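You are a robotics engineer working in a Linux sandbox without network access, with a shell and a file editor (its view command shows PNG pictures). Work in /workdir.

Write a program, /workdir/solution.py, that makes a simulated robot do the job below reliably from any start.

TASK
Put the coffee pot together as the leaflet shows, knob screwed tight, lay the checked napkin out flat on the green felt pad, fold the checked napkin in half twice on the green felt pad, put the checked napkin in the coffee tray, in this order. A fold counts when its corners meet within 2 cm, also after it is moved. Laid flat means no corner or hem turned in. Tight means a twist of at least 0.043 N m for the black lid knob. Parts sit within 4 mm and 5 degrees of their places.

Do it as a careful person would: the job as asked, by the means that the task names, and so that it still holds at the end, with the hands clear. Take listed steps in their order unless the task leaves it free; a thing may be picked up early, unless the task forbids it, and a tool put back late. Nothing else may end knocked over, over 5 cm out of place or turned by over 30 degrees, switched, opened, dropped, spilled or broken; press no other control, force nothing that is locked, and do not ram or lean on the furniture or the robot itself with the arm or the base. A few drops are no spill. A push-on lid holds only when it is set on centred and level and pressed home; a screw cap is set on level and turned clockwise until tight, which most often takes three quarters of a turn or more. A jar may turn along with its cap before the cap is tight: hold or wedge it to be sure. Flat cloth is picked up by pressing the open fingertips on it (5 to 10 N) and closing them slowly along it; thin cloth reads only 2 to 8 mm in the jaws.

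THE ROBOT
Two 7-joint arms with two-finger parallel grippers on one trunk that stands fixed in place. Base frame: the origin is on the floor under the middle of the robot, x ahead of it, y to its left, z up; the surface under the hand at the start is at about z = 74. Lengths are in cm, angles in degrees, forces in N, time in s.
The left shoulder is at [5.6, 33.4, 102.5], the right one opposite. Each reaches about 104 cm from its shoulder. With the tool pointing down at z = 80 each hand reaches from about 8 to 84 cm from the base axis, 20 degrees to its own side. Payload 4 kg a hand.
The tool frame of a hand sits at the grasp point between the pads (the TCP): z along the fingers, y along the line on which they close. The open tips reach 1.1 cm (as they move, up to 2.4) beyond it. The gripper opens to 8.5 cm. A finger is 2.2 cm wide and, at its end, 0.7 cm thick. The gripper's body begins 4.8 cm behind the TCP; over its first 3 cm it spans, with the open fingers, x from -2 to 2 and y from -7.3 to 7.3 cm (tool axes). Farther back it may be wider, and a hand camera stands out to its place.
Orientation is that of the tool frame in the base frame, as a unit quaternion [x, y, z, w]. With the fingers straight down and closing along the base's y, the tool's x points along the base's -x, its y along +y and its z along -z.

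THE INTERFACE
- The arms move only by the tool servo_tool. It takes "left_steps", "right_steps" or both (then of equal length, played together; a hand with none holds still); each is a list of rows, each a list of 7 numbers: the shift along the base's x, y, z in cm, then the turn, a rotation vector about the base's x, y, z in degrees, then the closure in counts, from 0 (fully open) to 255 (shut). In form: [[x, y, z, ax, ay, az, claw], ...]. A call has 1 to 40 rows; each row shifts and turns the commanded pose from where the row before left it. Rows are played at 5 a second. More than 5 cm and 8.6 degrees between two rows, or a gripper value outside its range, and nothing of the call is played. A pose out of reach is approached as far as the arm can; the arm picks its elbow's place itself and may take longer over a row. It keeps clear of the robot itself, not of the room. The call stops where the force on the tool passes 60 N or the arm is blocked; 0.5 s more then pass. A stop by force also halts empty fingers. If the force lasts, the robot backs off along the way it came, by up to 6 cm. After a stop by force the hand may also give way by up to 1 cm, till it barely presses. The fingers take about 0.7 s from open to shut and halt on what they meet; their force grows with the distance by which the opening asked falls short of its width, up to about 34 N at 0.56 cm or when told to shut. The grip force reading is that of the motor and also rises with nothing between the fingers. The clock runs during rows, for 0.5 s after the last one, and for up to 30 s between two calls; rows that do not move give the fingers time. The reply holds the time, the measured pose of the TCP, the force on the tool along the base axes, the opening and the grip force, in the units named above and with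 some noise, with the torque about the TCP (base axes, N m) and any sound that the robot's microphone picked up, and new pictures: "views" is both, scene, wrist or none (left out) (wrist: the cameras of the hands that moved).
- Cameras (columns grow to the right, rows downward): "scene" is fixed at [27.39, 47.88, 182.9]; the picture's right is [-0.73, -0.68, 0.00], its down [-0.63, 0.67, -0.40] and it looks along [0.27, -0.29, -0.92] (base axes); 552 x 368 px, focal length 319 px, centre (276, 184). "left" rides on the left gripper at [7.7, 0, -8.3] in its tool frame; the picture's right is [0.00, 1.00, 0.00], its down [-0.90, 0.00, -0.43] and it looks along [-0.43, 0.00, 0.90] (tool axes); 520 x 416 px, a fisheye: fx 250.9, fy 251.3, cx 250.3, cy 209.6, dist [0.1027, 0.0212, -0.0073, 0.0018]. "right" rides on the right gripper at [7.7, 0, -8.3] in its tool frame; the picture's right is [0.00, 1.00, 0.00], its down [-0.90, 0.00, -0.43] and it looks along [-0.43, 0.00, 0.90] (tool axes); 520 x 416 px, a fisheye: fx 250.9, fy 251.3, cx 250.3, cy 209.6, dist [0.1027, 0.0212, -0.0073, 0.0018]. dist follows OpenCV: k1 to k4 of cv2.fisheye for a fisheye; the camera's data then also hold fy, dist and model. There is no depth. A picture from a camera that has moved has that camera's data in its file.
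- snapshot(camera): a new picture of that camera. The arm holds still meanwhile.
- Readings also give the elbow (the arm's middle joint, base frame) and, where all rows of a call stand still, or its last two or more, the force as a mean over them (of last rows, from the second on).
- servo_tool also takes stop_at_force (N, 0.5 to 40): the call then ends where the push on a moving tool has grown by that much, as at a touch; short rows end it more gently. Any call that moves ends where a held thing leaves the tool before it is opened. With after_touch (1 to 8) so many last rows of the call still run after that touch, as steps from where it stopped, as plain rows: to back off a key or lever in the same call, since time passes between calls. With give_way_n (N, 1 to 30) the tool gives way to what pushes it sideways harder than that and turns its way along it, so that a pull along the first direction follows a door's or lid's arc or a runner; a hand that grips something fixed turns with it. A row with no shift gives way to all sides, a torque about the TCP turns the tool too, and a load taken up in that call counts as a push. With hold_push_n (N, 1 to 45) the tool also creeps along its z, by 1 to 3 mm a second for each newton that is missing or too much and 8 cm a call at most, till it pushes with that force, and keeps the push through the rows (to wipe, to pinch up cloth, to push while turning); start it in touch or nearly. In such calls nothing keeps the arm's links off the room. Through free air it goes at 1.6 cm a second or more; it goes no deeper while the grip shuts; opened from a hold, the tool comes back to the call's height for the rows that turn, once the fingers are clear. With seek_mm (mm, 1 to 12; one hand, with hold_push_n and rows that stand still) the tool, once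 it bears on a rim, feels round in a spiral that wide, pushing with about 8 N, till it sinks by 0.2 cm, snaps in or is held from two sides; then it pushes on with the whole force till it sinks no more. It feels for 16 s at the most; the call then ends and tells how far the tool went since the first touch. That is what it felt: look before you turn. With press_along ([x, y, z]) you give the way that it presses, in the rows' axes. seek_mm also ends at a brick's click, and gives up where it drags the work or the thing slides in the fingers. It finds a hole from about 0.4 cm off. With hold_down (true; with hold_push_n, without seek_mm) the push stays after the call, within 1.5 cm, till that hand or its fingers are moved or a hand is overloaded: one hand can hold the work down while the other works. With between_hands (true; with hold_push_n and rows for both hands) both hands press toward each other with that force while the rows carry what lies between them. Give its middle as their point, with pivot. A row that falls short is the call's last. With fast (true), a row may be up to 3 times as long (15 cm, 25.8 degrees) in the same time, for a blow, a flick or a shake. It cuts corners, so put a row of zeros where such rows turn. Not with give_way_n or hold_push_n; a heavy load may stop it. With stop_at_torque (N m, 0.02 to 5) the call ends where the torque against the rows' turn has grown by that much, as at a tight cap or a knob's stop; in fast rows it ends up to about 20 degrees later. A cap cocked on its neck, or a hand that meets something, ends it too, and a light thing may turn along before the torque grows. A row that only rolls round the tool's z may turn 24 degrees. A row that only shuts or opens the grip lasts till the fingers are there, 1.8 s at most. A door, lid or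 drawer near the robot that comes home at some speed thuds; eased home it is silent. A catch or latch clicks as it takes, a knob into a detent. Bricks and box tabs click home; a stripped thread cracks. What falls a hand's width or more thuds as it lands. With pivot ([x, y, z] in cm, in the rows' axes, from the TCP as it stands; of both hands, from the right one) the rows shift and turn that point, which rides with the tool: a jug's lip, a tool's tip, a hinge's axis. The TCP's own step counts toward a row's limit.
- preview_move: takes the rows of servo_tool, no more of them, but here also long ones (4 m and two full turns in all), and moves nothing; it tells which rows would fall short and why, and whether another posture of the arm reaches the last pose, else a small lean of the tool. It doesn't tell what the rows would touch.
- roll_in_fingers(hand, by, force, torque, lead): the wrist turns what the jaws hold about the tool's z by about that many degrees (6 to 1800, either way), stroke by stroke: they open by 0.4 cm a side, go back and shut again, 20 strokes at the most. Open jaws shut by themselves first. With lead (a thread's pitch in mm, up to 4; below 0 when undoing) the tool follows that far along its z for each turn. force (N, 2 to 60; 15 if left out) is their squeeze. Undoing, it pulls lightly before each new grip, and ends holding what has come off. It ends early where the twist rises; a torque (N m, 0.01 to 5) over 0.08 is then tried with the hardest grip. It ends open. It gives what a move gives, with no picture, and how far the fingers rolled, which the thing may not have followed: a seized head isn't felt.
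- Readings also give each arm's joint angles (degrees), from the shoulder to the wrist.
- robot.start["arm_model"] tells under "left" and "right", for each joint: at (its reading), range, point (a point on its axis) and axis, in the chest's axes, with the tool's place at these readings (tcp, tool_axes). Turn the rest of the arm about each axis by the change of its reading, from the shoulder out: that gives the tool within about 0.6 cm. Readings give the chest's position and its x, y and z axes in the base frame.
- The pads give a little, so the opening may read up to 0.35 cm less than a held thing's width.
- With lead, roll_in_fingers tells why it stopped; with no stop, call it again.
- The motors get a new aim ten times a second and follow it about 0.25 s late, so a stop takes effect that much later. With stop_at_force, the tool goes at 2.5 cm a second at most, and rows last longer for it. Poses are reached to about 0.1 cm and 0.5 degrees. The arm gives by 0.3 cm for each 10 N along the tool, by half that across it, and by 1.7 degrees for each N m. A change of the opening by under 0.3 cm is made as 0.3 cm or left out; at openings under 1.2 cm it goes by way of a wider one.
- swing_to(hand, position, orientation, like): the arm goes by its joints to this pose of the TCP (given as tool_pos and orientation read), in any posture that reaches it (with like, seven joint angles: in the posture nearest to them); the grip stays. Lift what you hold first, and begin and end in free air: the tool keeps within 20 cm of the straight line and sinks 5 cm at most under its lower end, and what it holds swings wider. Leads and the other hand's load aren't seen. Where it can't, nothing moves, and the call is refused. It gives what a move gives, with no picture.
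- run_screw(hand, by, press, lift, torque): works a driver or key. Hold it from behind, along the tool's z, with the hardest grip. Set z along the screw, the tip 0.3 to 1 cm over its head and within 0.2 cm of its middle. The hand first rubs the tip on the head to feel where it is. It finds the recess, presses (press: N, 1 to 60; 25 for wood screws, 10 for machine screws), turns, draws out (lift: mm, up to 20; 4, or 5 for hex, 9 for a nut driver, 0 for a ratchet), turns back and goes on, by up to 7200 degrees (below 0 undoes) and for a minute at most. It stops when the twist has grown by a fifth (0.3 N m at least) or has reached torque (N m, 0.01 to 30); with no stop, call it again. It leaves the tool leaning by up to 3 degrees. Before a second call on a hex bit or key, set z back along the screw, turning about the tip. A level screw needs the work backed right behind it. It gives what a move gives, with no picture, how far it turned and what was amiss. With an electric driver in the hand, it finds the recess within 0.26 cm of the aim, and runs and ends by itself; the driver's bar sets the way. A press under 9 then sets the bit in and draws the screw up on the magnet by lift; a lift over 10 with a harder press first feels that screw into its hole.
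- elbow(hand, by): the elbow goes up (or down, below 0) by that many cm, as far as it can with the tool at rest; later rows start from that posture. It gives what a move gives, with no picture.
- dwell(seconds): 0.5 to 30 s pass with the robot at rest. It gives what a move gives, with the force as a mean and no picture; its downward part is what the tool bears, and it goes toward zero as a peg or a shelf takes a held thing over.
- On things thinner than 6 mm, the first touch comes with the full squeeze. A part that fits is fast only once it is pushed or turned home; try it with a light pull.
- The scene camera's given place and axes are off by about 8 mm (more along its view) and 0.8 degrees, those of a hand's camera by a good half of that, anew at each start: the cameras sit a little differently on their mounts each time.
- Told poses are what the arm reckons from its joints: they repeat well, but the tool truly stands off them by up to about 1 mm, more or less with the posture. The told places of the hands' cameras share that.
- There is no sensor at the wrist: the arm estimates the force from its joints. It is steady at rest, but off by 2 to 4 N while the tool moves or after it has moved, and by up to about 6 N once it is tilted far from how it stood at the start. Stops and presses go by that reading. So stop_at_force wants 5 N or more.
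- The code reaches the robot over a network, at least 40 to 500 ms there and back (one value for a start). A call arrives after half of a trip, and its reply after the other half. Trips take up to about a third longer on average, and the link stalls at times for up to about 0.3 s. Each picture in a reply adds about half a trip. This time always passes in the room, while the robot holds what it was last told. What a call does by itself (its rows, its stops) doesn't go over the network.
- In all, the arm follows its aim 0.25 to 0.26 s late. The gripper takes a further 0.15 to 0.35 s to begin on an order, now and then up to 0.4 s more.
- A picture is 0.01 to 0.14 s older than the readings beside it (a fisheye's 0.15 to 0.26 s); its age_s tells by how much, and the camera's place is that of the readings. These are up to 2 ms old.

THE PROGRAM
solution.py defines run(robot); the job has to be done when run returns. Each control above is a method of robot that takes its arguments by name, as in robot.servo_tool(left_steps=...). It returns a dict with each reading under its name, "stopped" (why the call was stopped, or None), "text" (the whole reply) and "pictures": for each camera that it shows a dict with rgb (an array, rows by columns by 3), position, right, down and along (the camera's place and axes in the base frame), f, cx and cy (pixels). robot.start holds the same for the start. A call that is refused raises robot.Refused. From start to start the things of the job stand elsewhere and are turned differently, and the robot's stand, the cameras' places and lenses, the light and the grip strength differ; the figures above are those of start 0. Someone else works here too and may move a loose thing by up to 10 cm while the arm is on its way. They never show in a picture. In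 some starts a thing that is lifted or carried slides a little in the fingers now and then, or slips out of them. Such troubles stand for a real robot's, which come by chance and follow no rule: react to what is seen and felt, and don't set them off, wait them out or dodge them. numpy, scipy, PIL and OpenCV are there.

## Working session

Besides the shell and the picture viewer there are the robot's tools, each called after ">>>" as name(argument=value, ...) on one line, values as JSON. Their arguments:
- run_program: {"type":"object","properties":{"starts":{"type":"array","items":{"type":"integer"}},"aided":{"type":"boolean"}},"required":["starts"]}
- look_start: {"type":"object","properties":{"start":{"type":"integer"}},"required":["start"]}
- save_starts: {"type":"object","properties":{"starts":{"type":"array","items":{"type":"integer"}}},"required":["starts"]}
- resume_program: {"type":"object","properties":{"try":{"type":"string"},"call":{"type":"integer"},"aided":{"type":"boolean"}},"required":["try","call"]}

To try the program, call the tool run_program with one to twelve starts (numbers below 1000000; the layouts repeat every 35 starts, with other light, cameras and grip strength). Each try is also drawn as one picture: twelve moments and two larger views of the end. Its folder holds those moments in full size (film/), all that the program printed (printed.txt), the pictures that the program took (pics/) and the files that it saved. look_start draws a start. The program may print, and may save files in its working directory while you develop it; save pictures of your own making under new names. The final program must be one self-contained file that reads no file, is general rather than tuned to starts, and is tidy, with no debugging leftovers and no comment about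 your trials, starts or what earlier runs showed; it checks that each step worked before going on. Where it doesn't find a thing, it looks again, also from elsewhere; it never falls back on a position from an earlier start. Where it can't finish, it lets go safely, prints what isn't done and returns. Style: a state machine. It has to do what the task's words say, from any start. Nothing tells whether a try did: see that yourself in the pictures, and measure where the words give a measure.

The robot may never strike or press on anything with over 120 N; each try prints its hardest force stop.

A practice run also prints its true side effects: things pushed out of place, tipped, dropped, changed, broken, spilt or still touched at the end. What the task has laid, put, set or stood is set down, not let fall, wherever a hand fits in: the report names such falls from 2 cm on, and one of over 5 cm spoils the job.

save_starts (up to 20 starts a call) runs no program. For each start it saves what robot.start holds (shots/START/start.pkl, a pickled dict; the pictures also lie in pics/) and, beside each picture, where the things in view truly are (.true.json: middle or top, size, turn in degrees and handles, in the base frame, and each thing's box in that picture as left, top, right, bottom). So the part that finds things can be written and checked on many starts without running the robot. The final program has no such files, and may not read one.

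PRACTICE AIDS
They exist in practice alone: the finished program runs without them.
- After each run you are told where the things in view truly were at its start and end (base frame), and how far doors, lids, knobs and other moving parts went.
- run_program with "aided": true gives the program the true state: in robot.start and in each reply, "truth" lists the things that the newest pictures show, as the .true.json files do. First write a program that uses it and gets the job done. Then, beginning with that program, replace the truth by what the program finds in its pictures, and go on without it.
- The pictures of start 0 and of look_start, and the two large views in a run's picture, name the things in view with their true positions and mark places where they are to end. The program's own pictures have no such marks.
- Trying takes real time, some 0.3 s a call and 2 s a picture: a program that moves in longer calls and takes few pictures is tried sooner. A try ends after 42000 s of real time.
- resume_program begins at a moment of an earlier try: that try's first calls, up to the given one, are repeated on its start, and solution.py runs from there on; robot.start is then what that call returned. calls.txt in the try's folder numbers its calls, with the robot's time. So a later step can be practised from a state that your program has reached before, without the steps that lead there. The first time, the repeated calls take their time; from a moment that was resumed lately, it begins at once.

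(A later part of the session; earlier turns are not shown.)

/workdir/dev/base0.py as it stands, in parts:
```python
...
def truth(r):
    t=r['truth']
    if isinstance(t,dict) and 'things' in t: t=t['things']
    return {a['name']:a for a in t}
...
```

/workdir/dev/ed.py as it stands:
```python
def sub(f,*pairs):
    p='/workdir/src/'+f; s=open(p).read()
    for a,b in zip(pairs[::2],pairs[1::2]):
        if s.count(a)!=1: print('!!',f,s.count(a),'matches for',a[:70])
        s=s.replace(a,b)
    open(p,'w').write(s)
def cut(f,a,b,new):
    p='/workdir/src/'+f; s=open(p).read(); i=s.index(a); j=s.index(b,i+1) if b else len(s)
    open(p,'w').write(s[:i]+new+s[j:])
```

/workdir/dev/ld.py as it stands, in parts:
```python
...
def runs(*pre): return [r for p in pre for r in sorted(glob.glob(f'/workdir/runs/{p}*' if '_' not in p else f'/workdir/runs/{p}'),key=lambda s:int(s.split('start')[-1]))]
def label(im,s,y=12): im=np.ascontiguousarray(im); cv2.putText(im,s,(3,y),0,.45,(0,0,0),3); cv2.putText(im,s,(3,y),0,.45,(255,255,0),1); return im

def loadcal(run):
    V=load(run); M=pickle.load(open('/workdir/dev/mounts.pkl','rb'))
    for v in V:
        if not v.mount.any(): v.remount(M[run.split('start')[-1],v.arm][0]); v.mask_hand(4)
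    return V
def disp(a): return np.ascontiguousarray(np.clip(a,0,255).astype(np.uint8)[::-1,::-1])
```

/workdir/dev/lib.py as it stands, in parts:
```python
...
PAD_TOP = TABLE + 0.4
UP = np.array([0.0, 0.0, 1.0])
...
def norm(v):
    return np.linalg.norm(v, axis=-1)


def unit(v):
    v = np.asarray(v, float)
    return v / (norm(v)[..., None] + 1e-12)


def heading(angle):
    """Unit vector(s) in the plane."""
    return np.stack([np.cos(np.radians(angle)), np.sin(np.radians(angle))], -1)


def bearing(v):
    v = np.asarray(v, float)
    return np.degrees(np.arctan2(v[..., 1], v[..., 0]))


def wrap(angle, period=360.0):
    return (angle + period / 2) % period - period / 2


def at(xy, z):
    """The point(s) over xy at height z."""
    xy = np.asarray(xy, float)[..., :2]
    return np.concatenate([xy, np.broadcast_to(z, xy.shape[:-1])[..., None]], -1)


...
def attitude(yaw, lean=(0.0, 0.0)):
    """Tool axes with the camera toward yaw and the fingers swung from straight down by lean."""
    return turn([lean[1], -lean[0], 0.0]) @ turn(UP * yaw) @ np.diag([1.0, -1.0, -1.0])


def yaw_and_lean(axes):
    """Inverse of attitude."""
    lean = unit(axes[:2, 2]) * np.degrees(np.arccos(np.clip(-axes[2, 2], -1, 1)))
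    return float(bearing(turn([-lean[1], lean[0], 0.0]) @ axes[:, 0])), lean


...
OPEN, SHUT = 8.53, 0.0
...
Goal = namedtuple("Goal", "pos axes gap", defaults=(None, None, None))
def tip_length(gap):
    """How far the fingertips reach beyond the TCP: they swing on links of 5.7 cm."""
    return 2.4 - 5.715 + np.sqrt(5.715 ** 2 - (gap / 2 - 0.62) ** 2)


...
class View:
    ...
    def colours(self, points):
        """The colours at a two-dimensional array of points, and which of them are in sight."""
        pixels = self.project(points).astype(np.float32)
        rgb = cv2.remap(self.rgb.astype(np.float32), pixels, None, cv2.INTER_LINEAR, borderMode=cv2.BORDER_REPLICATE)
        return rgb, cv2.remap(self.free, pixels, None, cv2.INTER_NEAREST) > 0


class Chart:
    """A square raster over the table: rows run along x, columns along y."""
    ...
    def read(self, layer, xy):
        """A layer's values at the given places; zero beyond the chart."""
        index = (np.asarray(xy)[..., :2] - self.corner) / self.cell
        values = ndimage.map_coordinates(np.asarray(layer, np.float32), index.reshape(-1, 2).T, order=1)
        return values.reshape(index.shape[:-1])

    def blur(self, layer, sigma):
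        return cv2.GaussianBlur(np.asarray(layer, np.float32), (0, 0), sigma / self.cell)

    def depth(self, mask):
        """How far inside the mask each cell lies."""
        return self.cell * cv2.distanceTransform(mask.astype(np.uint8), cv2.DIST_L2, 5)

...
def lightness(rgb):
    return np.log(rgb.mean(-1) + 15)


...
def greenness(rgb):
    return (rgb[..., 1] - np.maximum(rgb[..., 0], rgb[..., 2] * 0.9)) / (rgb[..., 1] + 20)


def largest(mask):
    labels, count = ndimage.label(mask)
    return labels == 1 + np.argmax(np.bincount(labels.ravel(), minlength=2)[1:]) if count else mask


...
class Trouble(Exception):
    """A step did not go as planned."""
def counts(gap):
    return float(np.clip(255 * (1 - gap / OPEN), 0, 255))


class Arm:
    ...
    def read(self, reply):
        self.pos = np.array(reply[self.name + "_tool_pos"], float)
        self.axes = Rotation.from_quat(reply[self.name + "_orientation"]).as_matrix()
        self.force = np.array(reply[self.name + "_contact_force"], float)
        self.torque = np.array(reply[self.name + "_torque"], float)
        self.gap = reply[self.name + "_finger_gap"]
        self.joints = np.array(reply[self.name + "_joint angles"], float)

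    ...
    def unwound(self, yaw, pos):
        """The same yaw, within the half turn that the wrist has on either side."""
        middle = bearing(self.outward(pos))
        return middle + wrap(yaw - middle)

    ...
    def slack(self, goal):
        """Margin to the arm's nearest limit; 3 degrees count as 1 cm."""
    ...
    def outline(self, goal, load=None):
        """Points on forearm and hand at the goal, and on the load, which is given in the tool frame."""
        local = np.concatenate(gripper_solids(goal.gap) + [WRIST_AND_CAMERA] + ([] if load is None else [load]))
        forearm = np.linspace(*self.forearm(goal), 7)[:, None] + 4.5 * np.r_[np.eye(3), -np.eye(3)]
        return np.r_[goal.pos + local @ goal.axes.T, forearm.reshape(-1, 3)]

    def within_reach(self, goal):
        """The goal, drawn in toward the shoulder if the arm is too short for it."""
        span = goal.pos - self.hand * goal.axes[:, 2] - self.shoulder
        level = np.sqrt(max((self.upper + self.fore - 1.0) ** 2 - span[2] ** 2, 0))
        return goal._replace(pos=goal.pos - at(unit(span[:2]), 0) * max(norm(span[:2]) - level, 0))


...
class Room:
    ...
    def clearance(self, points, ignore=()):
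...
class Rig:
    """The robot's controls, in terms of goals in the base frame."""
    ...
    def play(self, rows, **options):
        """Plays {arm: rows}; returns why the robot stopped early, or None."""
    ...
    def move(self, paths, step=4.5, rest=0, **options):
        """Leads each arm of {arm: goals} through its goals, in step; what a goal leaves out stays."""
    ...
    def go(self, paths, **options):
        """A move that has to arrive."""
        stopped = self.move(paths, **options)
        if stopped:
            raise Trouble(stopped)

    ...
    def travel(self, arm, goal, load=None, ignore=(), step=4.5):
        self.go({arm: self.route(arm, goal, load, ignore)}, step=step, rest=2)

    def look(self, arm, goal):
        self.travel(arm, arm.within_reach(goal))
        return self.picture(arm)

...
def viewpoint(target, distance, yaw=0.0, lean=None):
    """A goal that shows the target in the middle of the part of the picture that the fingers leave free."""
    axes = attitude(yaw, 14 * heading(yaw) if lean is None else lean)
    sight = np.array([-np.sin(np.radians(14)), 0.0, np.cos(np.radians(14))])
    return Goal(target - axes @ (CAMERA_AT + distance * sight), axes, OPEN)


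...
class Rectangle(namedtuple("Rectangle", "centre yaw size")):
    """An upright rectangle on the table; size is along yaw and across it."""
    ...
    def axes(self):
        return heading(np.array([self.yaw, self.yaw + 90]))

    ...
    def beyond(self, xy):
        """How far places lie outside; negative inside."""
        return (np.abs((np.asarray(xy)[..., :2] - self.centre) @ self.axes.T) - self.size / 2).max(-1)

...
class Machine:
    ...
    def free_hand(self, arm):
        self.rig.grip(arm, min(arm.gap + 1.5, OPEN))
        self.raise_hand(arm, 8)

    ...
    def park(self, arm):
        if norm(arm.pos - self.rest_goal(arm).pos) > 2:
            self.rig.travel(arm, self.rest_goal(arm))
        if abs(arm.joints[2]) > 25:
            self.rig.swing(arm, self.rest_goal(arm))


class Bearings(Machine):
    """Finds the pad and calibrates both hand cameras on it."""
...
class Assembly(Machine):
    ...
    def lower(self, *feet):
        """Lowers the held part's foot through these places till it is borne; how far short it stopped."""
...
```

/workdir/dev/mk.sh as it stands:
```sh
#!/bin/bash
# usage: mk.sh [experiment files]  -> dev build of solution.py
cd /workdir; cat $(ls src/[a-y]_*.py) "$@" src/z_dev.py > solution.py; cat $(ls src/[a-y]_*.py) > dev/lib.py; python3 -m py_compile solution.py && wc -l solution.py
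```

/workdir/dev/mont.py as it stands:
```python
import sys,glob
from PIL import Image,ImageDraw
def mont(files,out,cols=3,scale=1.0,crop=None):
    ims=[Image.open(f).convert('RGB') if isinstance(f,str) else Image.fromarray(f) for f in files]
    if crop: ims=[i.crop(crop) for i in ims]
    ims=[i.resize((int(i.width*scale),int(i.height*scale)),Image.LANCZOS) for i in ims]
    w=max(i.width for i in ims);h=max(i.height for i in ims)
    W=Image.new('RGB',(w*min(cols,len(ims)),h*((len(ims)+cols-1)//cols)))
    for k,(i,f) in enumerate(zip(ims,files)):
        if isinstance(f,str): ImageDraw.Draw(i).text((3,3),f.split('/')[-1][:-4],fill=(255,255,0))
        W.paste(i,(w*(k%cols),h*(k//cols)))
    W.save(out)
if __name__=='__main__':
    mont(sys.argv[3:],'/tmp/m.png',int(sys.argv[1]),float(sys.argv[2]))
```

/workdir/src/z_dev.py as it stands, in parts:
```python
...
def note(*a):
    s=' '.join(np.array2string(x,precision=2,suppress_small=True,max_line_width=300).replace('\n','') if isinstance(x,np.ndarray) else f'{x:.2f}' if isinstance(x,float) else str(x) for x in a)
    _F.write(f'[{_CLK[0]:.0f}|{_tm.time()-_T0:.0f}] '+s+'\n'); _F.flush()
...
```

View /workdir/dev/o.png

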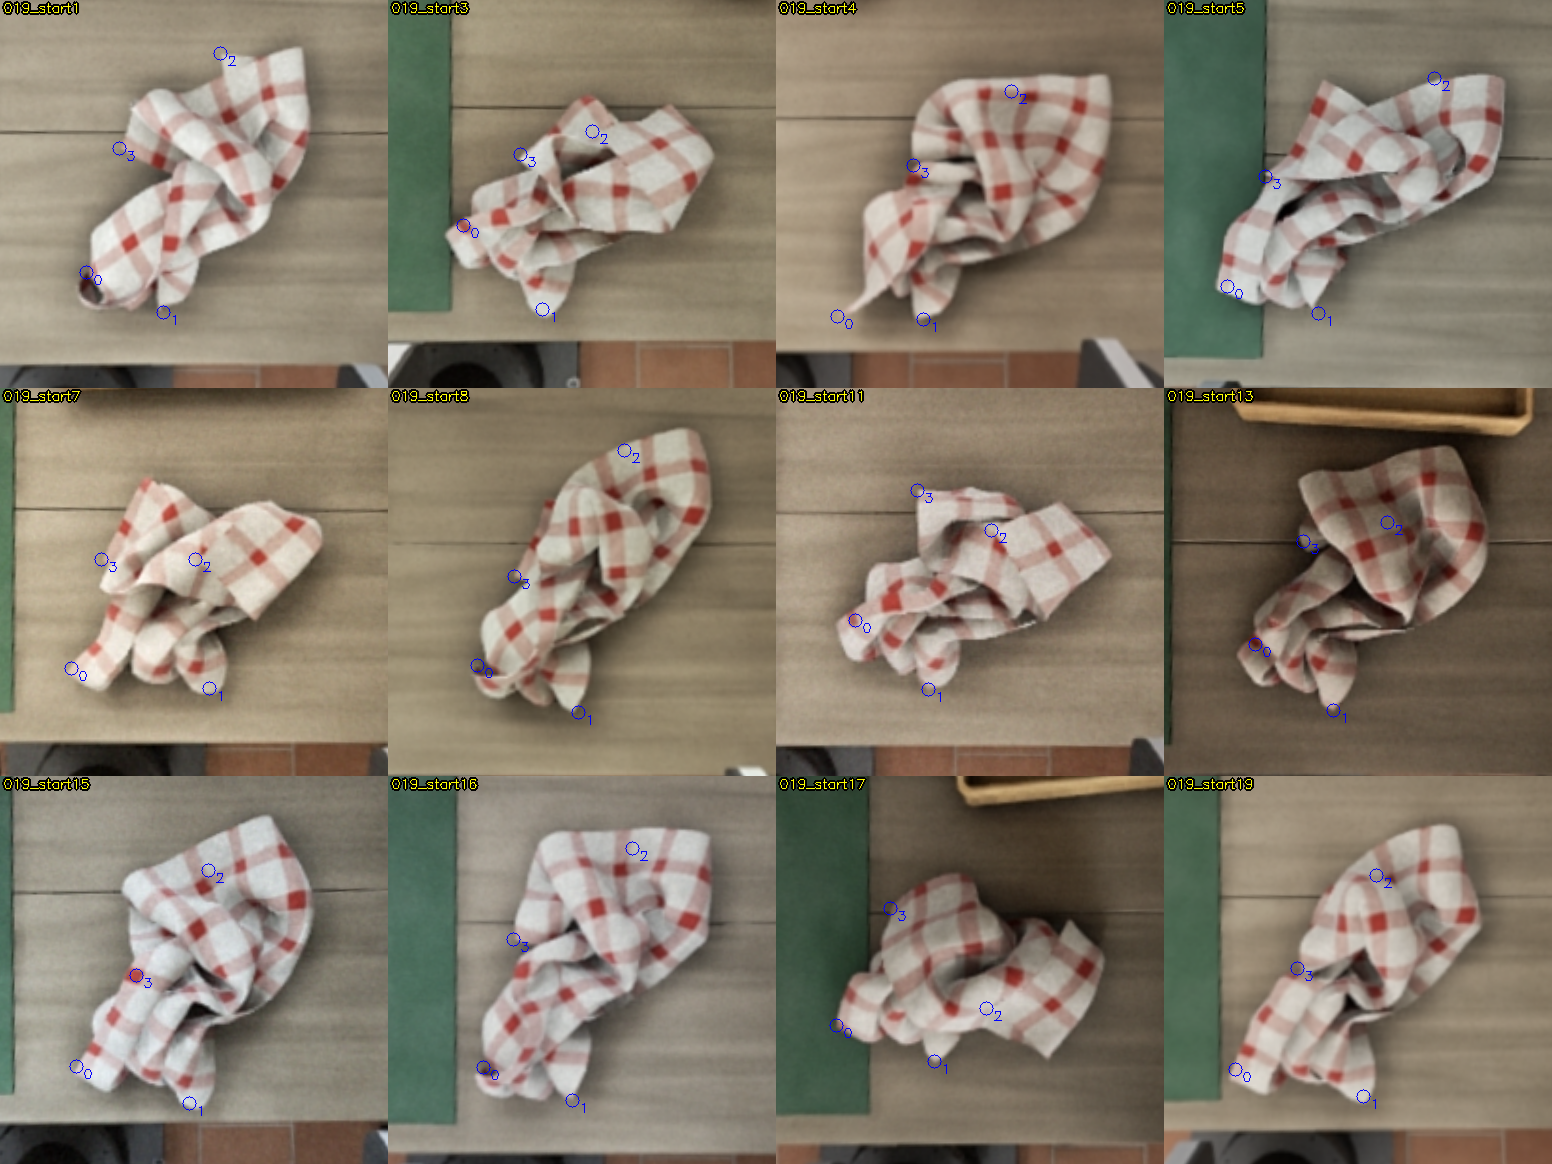

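```bash
cd /workdir; cat dev/e9.py | head -40; cat dev/e10.py | head -30; cat dev/e13.py | head -40; ls runs | head -40 | tr '\n' ' '
```

```text
def run(robot):
    b=Bot(robot); px,py=58,5.3
    C=np.array([[44.6,-13],[43.7,18.6],[74.8,19.9],[75.7,-11.2]])
    b.move(right=(b.pos('right')+[-10,0,8],None))
    g=5
    pinch2(b,{'left':pinchpose((C[1]+C[2])/2,2,-g/2,g,0,side=-1,lat=-1.7),'right':pinchpose((C[0]+C[3])/2,2,-g/2,g,0,side=1,lat=1.7)},g)
    print(nap(b.snap('left'))); b.snap('right')
    b.move(**{h:[(b.pos(h)+[3,0,16],None),(b.pos(h)+[6,0,16],None)] for h in HS},speed=3); both(b,'up')
    print(nap(b.snap('left')))
    b.move(**{h:[(b.pos(h)+[-19,0,-15],None)] for h in HS},speed=2.5); both(b,'laid')
    release(b,HS,up=8)
    d=look(b,px,py)
    C=np.array(truth(d)['checked napkin']['own_corners'])[:,:2]
    m=np.array([C[:,0].mean()-7.3,3.6])
    pinch2(b,{'right':pinchpose(m,92,-3,6,0,side=-1,z=74.8)},6)
    print(nap(b.snap('right')))
    b.move(right=[(b.pos('right')+[0,8,17],None)],speed=3); both(b,'up')
    print(nap(b.snap('left')))
    b.move(right=[(b.pos('right')+[0,-19,-16],None)],speed=2.5); both(b,'laid')
    release(b,['right'],up=8)
    d=look(b,px,py)
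    b.save()
def run(robot):
    g=Rig(robot); L,R=g.arms
    def pic(a,tag): g.tag=tag; return g.picture(a)
    def T(n): return np.array(TRUTH[n]['centre'])
    def rep(n): note('TRUE',n,{k:v for k,v in TRUTH[n].items() if k not in('name','box')},'pot',TRUTH['blue enamel pot']['centre'],TRUTH['blue enamel pot']['yaw'])
    for a in g.arms: g.swing(a,Goal(np.array([48,36*a.side,108.]),attitude(0,(14,0))))
    for a in (R,L):
        g.move({a:[viewpoint(np.array([58,5,74.]),42)]},rest=2); pic(a,'cal')
        pad=np.array(TRUTH['green felt pad']['top'])
        for yaw,d,lean in((80*a.side,34,(8,8*a.side)),(-70*a.side,34,(8,0))):
            g.move({a:[viewpoint(pad,d,yaw,lean)]},rest=2); pic(a,'cal')
        if a is R:
            g.move({a:[viewpoint(pad+[20,-30,0],40,0,(30,0))]},rest=2); pic(a,'tray')
            g.move({a:[viewpoint(pad+[-7,-33,0],38)]},rest=2); pic(a,'heap')
    for dx,dy,yaw,lean in((-8,38,0,(14,0)),(10,38,0,(25,0)),(0,52,0,(14,10))):
        g.move({L:[viewpoint(pad+[dx,dy,0],38,yaw,lean)]},rest=2); pic(L,'survey')
    def potxy():
        t=TRUTH['blue enamel pot']; return T('blue enamel pot')[:2]+POTOFF*heading(t['yaw'])
    def lookpot(z,tag):
        c=potxy(); g.move({L:[Goal(at(L.pos,max(L.pos[2],z+6))),viewpoint(at(c,z),18,0,(20,0))]},rest=2); pic(L,tag)
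    lookpot(86,'pot0')
    top=86
    for k,(n,off,h,depth,pre,rise) in enumerate((('filter chamber',4.2,8,2.2,3.0,7),('coffee tamper',0,5.5,1.6,3.2,0),('water sieve',4.0,1.9,1.3,3.2,.4),('enamel lid',0,3.1,.7,2.5,2.4),('black lid knob',0,2.3,1.5,4.5,0))):
        c=T(n)[:2]; tilt=0 if k in(3,4) or norm(c-L.shoulder[:2])<70 else 15
        yaw=float(bearing(L.outward(c))); A=attitude(yaw,tilt*heading(yaw))
        hov=at(c,74+h)-A[:,2]*8
        g.move({L:[Goal(at(L.pos,top+7),None,OPEN),Goal(at(hov,top+6),attitude(yaw,15*heading(yaw))),Goal(hov,A)]},rest=2); pic(L,'hover '+n)
        c=T(n)[:2]; rep(n)
        o=heading(yaw+90)*off
        p=at(c+o,74+h-depth+1.1*np.sin(np.radians(tilt)))-A[:,2]*2.4
def run(robot):
    g=Rig(robot); L,R=g.arms
    def pic(a,tag): g.tag=tag; return g.picture(a)
    def T(n): return np.array(TRUTH[n]['centre'])
    for a in g.arms: g.swing(a,Goal(np.array([48,36*a.side,108.]),attitude(0,(14,0))))
    for a in (R,L):
        g.move({a:[viewpoint(np.array([58,5,74.]),42)]},rest=2); pic(a,'cal')
        pad=np.array(TRUTH['green felt pad']['top'])
        for yaw,d,lean in((80*a.side,34,(8,8*a.side)),(-70*a.side,34,(8,0))):
            g.move({a:[viewpoint(pad,d,yaw,lean)]},rest=2); pic(a,'cal')
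        if a is R:
            g.move({a:[viewpoint(pad+[20,-30,0],40,0,(30,0))]},rest=2); pic(a,'tray')
            g.move({a:[viewpoint(pad+[-7,-33,0],38)]},rest=2); pic(a,'heap')
    for dx,dy,yaw,lean in((-8,38,0,(14,0)),(10,38,0,(25,0)),(0,52,0,(14,10))):
        g.move({L:[viewpoint(pad+[dx,dy,0],38,yaw,lean)]},rest=2); pic(L,'survey')
    for n,h in (('blue enamel pot',12),('filter chamber',8),('coffee tamper',5.5),('water sieve',1.9),('enamel lid',3.1),('black lid knob',2.3)):
        c=T(n)[:2]; yaw=0 if h==12 else float(np.clip(bearing(c-T('blue enamel pot')[:2])%360,0,130)); A=attitude(yaw)
        g.move({L:[Goal(at(L.pos,94)),Goal(at(c,94),A),Goal(at(c,74+h+4))]},rest=2); pic(L,'hover '+n)
        if norm(T(n)[:2]-c)>.5: note('MOVED',n,c,T(n)); print('MOVED',n,c,T(n))
002_start0 003_start0 004_start0 005_start0 006_start0 007_start0 008_start3 008_start6 008_start9 009_start6 010_start6 011_start6 012_start6 013_start6 014_start6 015_start0 015_start2 016_start2 017_start2 018_start2 019_start1 019_start11 019_start13 019_start15 019_start16 019_start17 019_start19 019_start3 019_start4 019_start5 019_start7 019_start8 020_start0 020_start13 020_start2 021_start0 021_start1 021_start13 021_start15 021_start17 
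```

```bash
cd /workdir; cat > src/f_cloth.py <<'E'


# ---------------------------------------------------------------- seeing the napkin

def redness(rgb):
    return (rgb[..., 0] + rgb[..., 2] - 2 * rgb[..., 1]) / (rgb.sum(-1) + 45)


def yellowness(rgb):
    return (rgb[..., 1] - rgb[..., 2]) / (rgb[..., 1] + rgb[..., 2] + 30)


def cloth_mask(chart, rgb, seen, on_pad):
    """The cells that show the napkin: all that hangs together with its red stripes and is neither felt nor wood."""
    smooth = chart.blur(rgb, 0.12)
    red = redness(smooth)
    stripes = seen & (red - chart.blur(red, 0.9) > 0.012) & (red > np.median(red[seen & ~on_pad]) + 0.03)
    stripes &= largest(chart.depth(~stripes) < 1.7)
    if stripes.sum() * chart.cell ** 2 < 12:
        return None
    away = chart.depth(~stripes)
    felt = on_pad & (greenness(smooth) > 0.5 * np.percentile(greenness(smooth)[on_pad & seen], 90)) if (on_pad & seen).any() else on_pad
    labels = np.full(seen.shape, cv2.GC_PR_BGD, np.uint8)
    labels[chart.depth(away < 2.2) > 1.9] = cv2.GC_PR_FGD
    labels[chart.depth(away < 2.0) > 2.6] = cv2.GC_FGD
    labels[(away > 5.5) | felt | ~seen] = cv2.GC_BGD
    features = np.stack([60 * lightness(smooth) - 150, 110 + 600 * yellowness(smooth), 110 + 400 * red], -1)
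    cv2.grabCut(np.clip(features, 0, 255).astype(np.uint8), labels, None, np.zeros((1, 65)), np.zeros((1, 65)), 3,
                cv2.GC_INIT_WITH_MASK)
    mask = np.where(on_pad, ~felt & seen & (away < 5.5), labels % 2 == 1)
    return ndimage.binary_fill_holes(largest(chart.blur(mask, 0.2) > 0.5))
E
dev/mk.sh; cat > dev/t_heap.py <<'E'
from ld import *
import time
ims=[]
for r in runs('019'):
    v=[v for v in loadcal(r) if v.tag=='heap'][0]
    pad=Rectangle(np.array(v.truth['green felt pad']['top'][:2]),0,np.array([39,38.5]))
    t=v.truth['checked napkin']; ch=Chart(t['centre'],25,.15); t0=time.time()
    rgb,seen=v.colours(at(ch.xy,74.4)); seen&=ch.xy[...,0]>pad.centre[0]-21.6
    m=cloth_mask(ch,rgb,seen,pad.beyond(ch.xy)<-.3); dt=time.time()-t0
    im=rgb.copy(); im[m&(ch.depth(m)<.2)]=(0,0,255)
    ims.append(label(disp(im)[40:-60,40:-40],v.run+' %.1f'%dt))
mont(ims,'/workdir/dev/o.png',6,1)
E
python3 dev/t_heap.py
```

```text
1150 solution.py
```

View /workdir/dev/o.png

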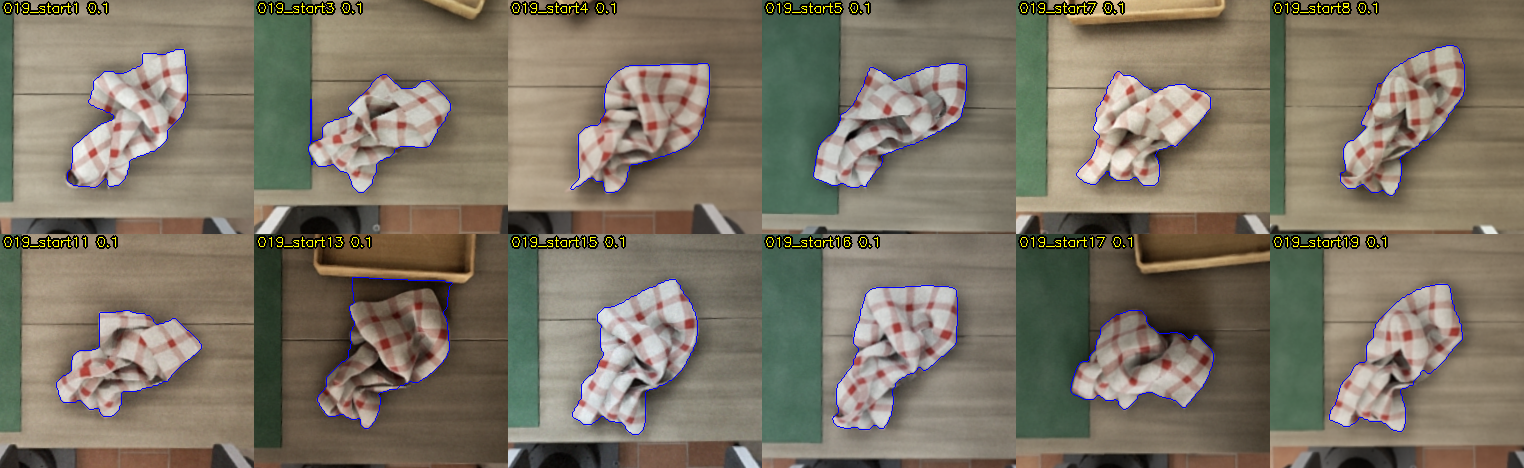

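```bash
cd /workdir; git init -q 2>/dev/null; cat >> src/f_cloth.py <<'E'


# A point of the outline: the bearing toward the cloth's body, and the angle that the cloth fills there.
Tip = namedtuple("Tip", "place inward angle")


class Cloth:
    """The napkin as one picture shows it from above."""

    def __init__(self, view, centre, pad):
        self.view = view
        self.chart = chart = Chart(centre, 34, 0.15)
        self.rgb, self.seen = view.colours(at(chart.xy, PAD_TOP + 0.1))
        self.seen &= chart.xy[..., 0] > pad.centre[0] - pad.size[0] / 2 - 2
        self.seen &= (chart.xy[..., 0] < pad.centre[0] + 24) | (chart.xy[..., 1] < pad.centre[1] - 14)
        self.mask = cloth_mask(chart, self.rgb, self.seen, pad.beyond(chart.xy) < -0.3)
        if self.mask is None:
            raise Trouble("the napkin is not in sight")
        self.cells = chart.xy[self.mask]
        self.area, self.centre = len(self.cells) * chart.cell ** 2, self.cells.mean(0)
        self.outline = chart.xy[self.mask & (chart.depth(self.mask) < 1.2 * chart.cell)]
        self.whole = chart.read(chart.depth(self.seen), self.outline).min() > 0.5

    def tips(self):
        """The corners of the outline, sharpest first."""
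        reach = 3.0
        disc = norm(Chart((0, 0), reach, self.chart.cell).xy) < reach
        angles = 360 * self.chart.read(cv2.filter2D(self.mask.astype(np.float32), -1, disc / disc.sum()), self.outline)
        tips = []
        while angles.min() < 155:
            place = self.outline[np.argmin(angles)]
            body = self.cells[norm(self.cells - place) < 4.5].mean(0)
            tips.append(Tip(place, float(bearing(body - place)), float(angles.min())))
            angles[norm(self.outline - place) < 3] = 360
        return tips
E
python3 - <<'E'
import sys; sys.path.insert(0,'dev')
from ed import *
sub('f_cloth.py','''    return ndimage.binary_fill_holes(largest(chart.blur(mask, 0.2) > 0.5))''','''    mask &= (away < 1) | (lightness(smooth) > np.percentile(lightness(smooth)[stripes], 20) - 0.35)
    return ndimage.binary_fill_holes(largest(chart.blur(mask, 0.25) > 0.5))''')
E
cat > src/n_cloth.py <<'E'


# A pinch of cloth: the middle between the fingertips, the bearing along which they close, their opening,
# and the roll that sets the finger on the far side of that bearing a little lower.
Nip = namedtuple("Nip", "place across gap roll")
SIDE = 31.3


def corner_nip(tip):
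    return Nip(tip.place + 1.8 * heading(tip.inward), tip.inward, 4.2, 3.0)


def fingertips_at(point, axes, gap):
    """The goal that has the lowest edge of the fingertips at the point's height, and their middle over it."""
    return Goal(point - tip_length(gap) * axes[:, 2] + 1.1 * abs(axes[2, 0]) * UP, axes, gap)


class ClothWork(Machine):
    """What the machines that handle the napkin share."""

    patience = 20

    def __init__(self, rig):
        super().__init__(rig)
        self.pad = rig.room.pad

    def ease(self, arm, goal):
        """How well a goal suits the arm; below zero it is out of reach or too near something."""
        return min(arm.slack(goal), self.room.clearance(arm.outline(goal)) - 1.0, 2.0)

    def apart(self, goals):
        """The room between the two arms at {arm: goal}."""
        if len(goals) < 2:
            return np.inf
        left, right = (arm.outline(goal)[::2] for arm, goal in goals.items())
        return norm(left[:, None] - right).min()

    def pinch_goals(self, nips, rotations=None, height=PAD_TOP + 0.15):
        """The easiest goals for {arm: nip}, from which each wrist can still turn by its rotation; None if none."""
        options = []
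        for arm, nip in nips.items():
            own = []
            for yaw, tilt in itertools.product((nip.across - 90, nip.across + 90), (0, 12, -12, 24, -24, 36, -36)):
                lean = tilt * heading(yaw) + nip.roll * heading(nip.across)
                goal = fingertips_at(at(nip.place, height), attitude(yaw, lean), nip.gap)
                ease = min(self.ease(arm, goal), arm.slack(goal._replace(pos=goal.pos + 6 * UP)))
                wound = abs(arm.unwound(yaw, nip.place) + (rotations or {}).get(arm, 0) + 15 * arm.side)
                if ease > 0:
                    own.append((ease - abs(tilt) / 12 - max(wound - 100, 0) / 15, goal))
            options.append(own)
        best, best_value = None, -np.inf
        for choice in itertools.product(*options):
            goals = dict(zip(nips, (goal for _, goal in choice)))
            value = sum(value for value, _ in choice)
            if value + 4 > best_value and (room := self.apart(goals)) > 3 and value + min(room - 3, 4) > best_value:
                best, best_value = goals, value + min(room - 3, 4)
        return best

    def holding_goal(self, arm, tips, yaw):
        """The most upright goal with the shut fingertips there that suits the arm."""
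        leans = [np.zeros(2)] + [tilt * heading(way) for tilt in (12, 24, 36, 48) for way in range(0, 360, 45)]
        goals = [(norm(lean), fingertips_at(tips, attitude(yaw, lean), SHUT)) for lean in leans]
        return max(goals, key=lambda option: self.ease(arm, option[1]) - option[0] / 30)[1]

    def hover(self, goals):
        for arm in sorted(goals, key=lambda arm: norm(arm.pos[:2] - self.pad.centre)):
            self.rig.travel(arm, goals[arm]._replace(pos=goals[arm].pos + 6 * UP))

    def pinch(self, goals):
        """From above the goals, presses the open fingertips on the cloth and shuts them slowly."""
        self.rig.move({arm: [goal._replace(pos=goal.pos + UP), goal] for arm, goal in goals.items()})
        self.rig.play({arm: [[0.0, 0.0, -0.001 * bool(k), 0.0, 0.0, 0.0, counts(goal.gap * (1 - k / 6))]
                             for k in range(7)] for arm, goal in goals.items()}, hold_push_n=7)
        self.rig.go({arm: [Goal(goal.pos + 4 * UP)] for arm, goal in goals.items()}, step=2)
        note("pinched", [arm.gap for arm in goals])
        if min(arm.gap for arm in goals) < 0.015:
            raise Trouble("the fingers have missed the cloth")

    def release(self, arms):
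        self.rig.play({arm: [[0.0, 0.0, 0.01, 0.0, 0.0, 0.0, counts(3.5)]] * 4 for arm in arms})
        self.rig.move({arm: [arm.within_reach(arm.goal._replace(pos=arm.pos + 7 * UP))] for arm in arms}, step=3)

    def look_at_cloth(self, centre=None):
        rig = self.rig
        centre = self.pad.centre if centre is None else centre
        self.park(rig.left)
        return Cloth(rig.look(rig.right, viewpoint(at(centre, PAD_TOP), 40)), centre, self.pad)

    def recover(self):
        for arm in self.rig.arms:
            self.free_hand(arm)
        for arm in self.rig.arms:
            self.park(arm)
        return self.begin


class Spreading(ClothWork):
    """Lifts the napkin by ever better points and lays it out again, until it lies flat on the pad."""

    duty = "laying the napkin out flat"

    def __init__(self, rig):
        super().__init__(rig)
        self.expected = self.pad.centre + [-5, -28]
        self.cloth = None
        self.plan = None

    def begin(self):
        return self.assess

    def assess(self):
        self.cloth = cloth = self.look_at_cloth(self.expected)
        if norm(cloth.centre - self.expected) > 6 and not cloth.whole:
            self.expected = cloth.centre
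            return self.assess
        tips = cloth.tips()
        corners = true_corners(cloth, tips)
        note("CLOTH area", cloth.area, "open", TRUTH["checked napkin"]["lies_open"], "corners", {k: t.place.round(1).tolist() for k, t in corners.items()})
        if len(corners) == 4 and cloth.area > 900:
            return None
        pairs = []
        for (k, one), other in itertools.product(corners.items(), tips):
            span = other.place - one.place
            if norm(span) < 10:
                continue
            beside = np.mean((cloth.cells - one.place) @ heading(bearing(span) + 90) > 0)
            beside = min(beside, 1 - beside)
            kind = [j for j, t in corners.items() if t is other]
            if kind:
                if (kind[0] - k) % 2:
                    pairs.append((100 + norm(span) - 30 * beside + 4 * abs(unit(span)[1]), True, one, other))
            elif 18 < norm(span) < 38 and beside < 0.25 and cloth.area > 330:
                pairs.append((min(norm(span), 31) - 30 * beside + 4 * abs(unit(span)[1]), False, one, other))
        for _, final, one, other in sorted(pairs, key=lambda pair: -pair[0]):
            self.plan = self.plan_lay(one, other, final)
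            if self.plan:
                note("PAIR", final, one, other)
                return self.lay_by_two
        return self.lay_by_one

    def lay_by_one(self):
        rig, arm = self.rig, self.rig.right
        for tip in self.cloth.tips():
            rotation = wrap(-90 - tip.inward, 180)
            if goals := self.pinch_goals({arm: corner_nip(tip)}, {arm: rotation}):
                break
        else:
            raise Trouble("no tip of the napkin is within reach")
        note("ONE", tip)
        self.hover(goals)
        self.pinch(goals)
        yaw = yaw_and_lean(arm.axes)[0] + rotation
        end = at(self.pad.centre + [-3, 15], PAD_TOP + 1)
        way = [at(tip.place, PAD_TOP + 36), end + [0, -45, 46], end + [0, -22, 23], end]
        rig.go({arm: [self.holding_goal(arm, tips, yaw) for tips in way[:2]]}, rest=3)
        rig.go({arm: [self.holding_goal(arm, tips, yaw) for tips in way[2:]]}, step=3.5)
        self.release([arm])
        self.expected = end[:2] + [0, -20]
        return self.assess

    def plan_lay(self, one, other, final):
        right, left = sorted((one, other), key=lambda tip: tip.place[1])
        tips = {self.rig.left: left, self.rig.right: right}
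        swing = 90 - bearing(left.place - right.place)
        body = 1 if (self.cloth.centre - right.place) @ heading(-swing) > 0 else -1
        way = -body if final else 1
        rotations = {arm: swing - (way == body) * 2 * wrap(tip.inward + swing, 180) for arm, tip in tips.items()}
        goals = self.pinch_goals({arm: corner_nip(tip) for arm, tip in tips.items()}, rotations)
        return goals and (goals, rotations, way, final, norm(left.place - right.place))

    def lay_by_two(self):
        rig = self.rig
        goals, rotations, way, final, width = self.plan
        self.hover(goals)
        self.pinch(goals)
        yaws = {arm: np.clip(arm.unwound(yaw_and_lean(arm.axes)[0], arm.pos) + rotations[arm] + 15 * arm.side, -140, 140) - 15 * arm.side for arm in goals}

        def both(*stations):
            return {arm: [self.holding_goal(arm, at(self.pad.centre + [x, arm.side * width / 2 - 1.5], PAD_TOP + z), yaws[arm])
                          for x, z in stations] for arm in goals}

        width -= 5
        depth = 31 if final else 39
        rig.go({arm: [Goal(arm.pos + 14 * UP)] for arm in goals})
        rig.go(both((-12, depth + 2)), rest=2)
        stopped = rig.move({rig.right: [Goal(rig.right.pos + [0, width - 44, 0])]}, step=0.4, stop_at_force=7)
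        width = norm(rig.left.pos + 2.4 * rig.left.axes[:, 2] - rig.right.pos - 2.4 * rig.right.axes[:, 2])
        note("STRETCH", width, rig.left.force, rig.right.force)
        width -= 0.8
        end = 13.5 * way
        rig.go(both((end - way * depth, depth + 1)), rest=4)
        rig.go(both((end - way * depth / 2, depth / 2 + 1), (end, 1)), step=3)
        self.release(goals)
        self.expected = self.pad.centre
        return self.assess
E
cat > dev/x_cloth.py <<'E'


def true_corners(cloth,tips):
    out={}
    for k,c in enumerate(TRUTH['checked napkin']['own_corners']):
        d=[norm(t.place-np.array(c[:2])) for t in tips]
        if d and min(d)<1.5: out[k]=tips[int(np.argmin(d))]
    return out
def fake_pot(rig):
    t=TRUTH['blue enamel pot']; c=np.array(t['centre'][:2])
    rig.room.posts['pot']=[(c,5.5,86.),(c,4.6,94),(c,1.5,97)]+[(c+o*heading(t['yaw']),1.5,86.) for o in(-8.7,-6.5,6.5,8.7)]
def run(robot):
    rig=Rig(robot); Bearings(rig).run(); fake_pot(rig)
    Spreading.patience=6
    Spreading(rig).run()
E
dev/mk.sh dev/x_cloth.py
```

```text
1396 solution.py
```

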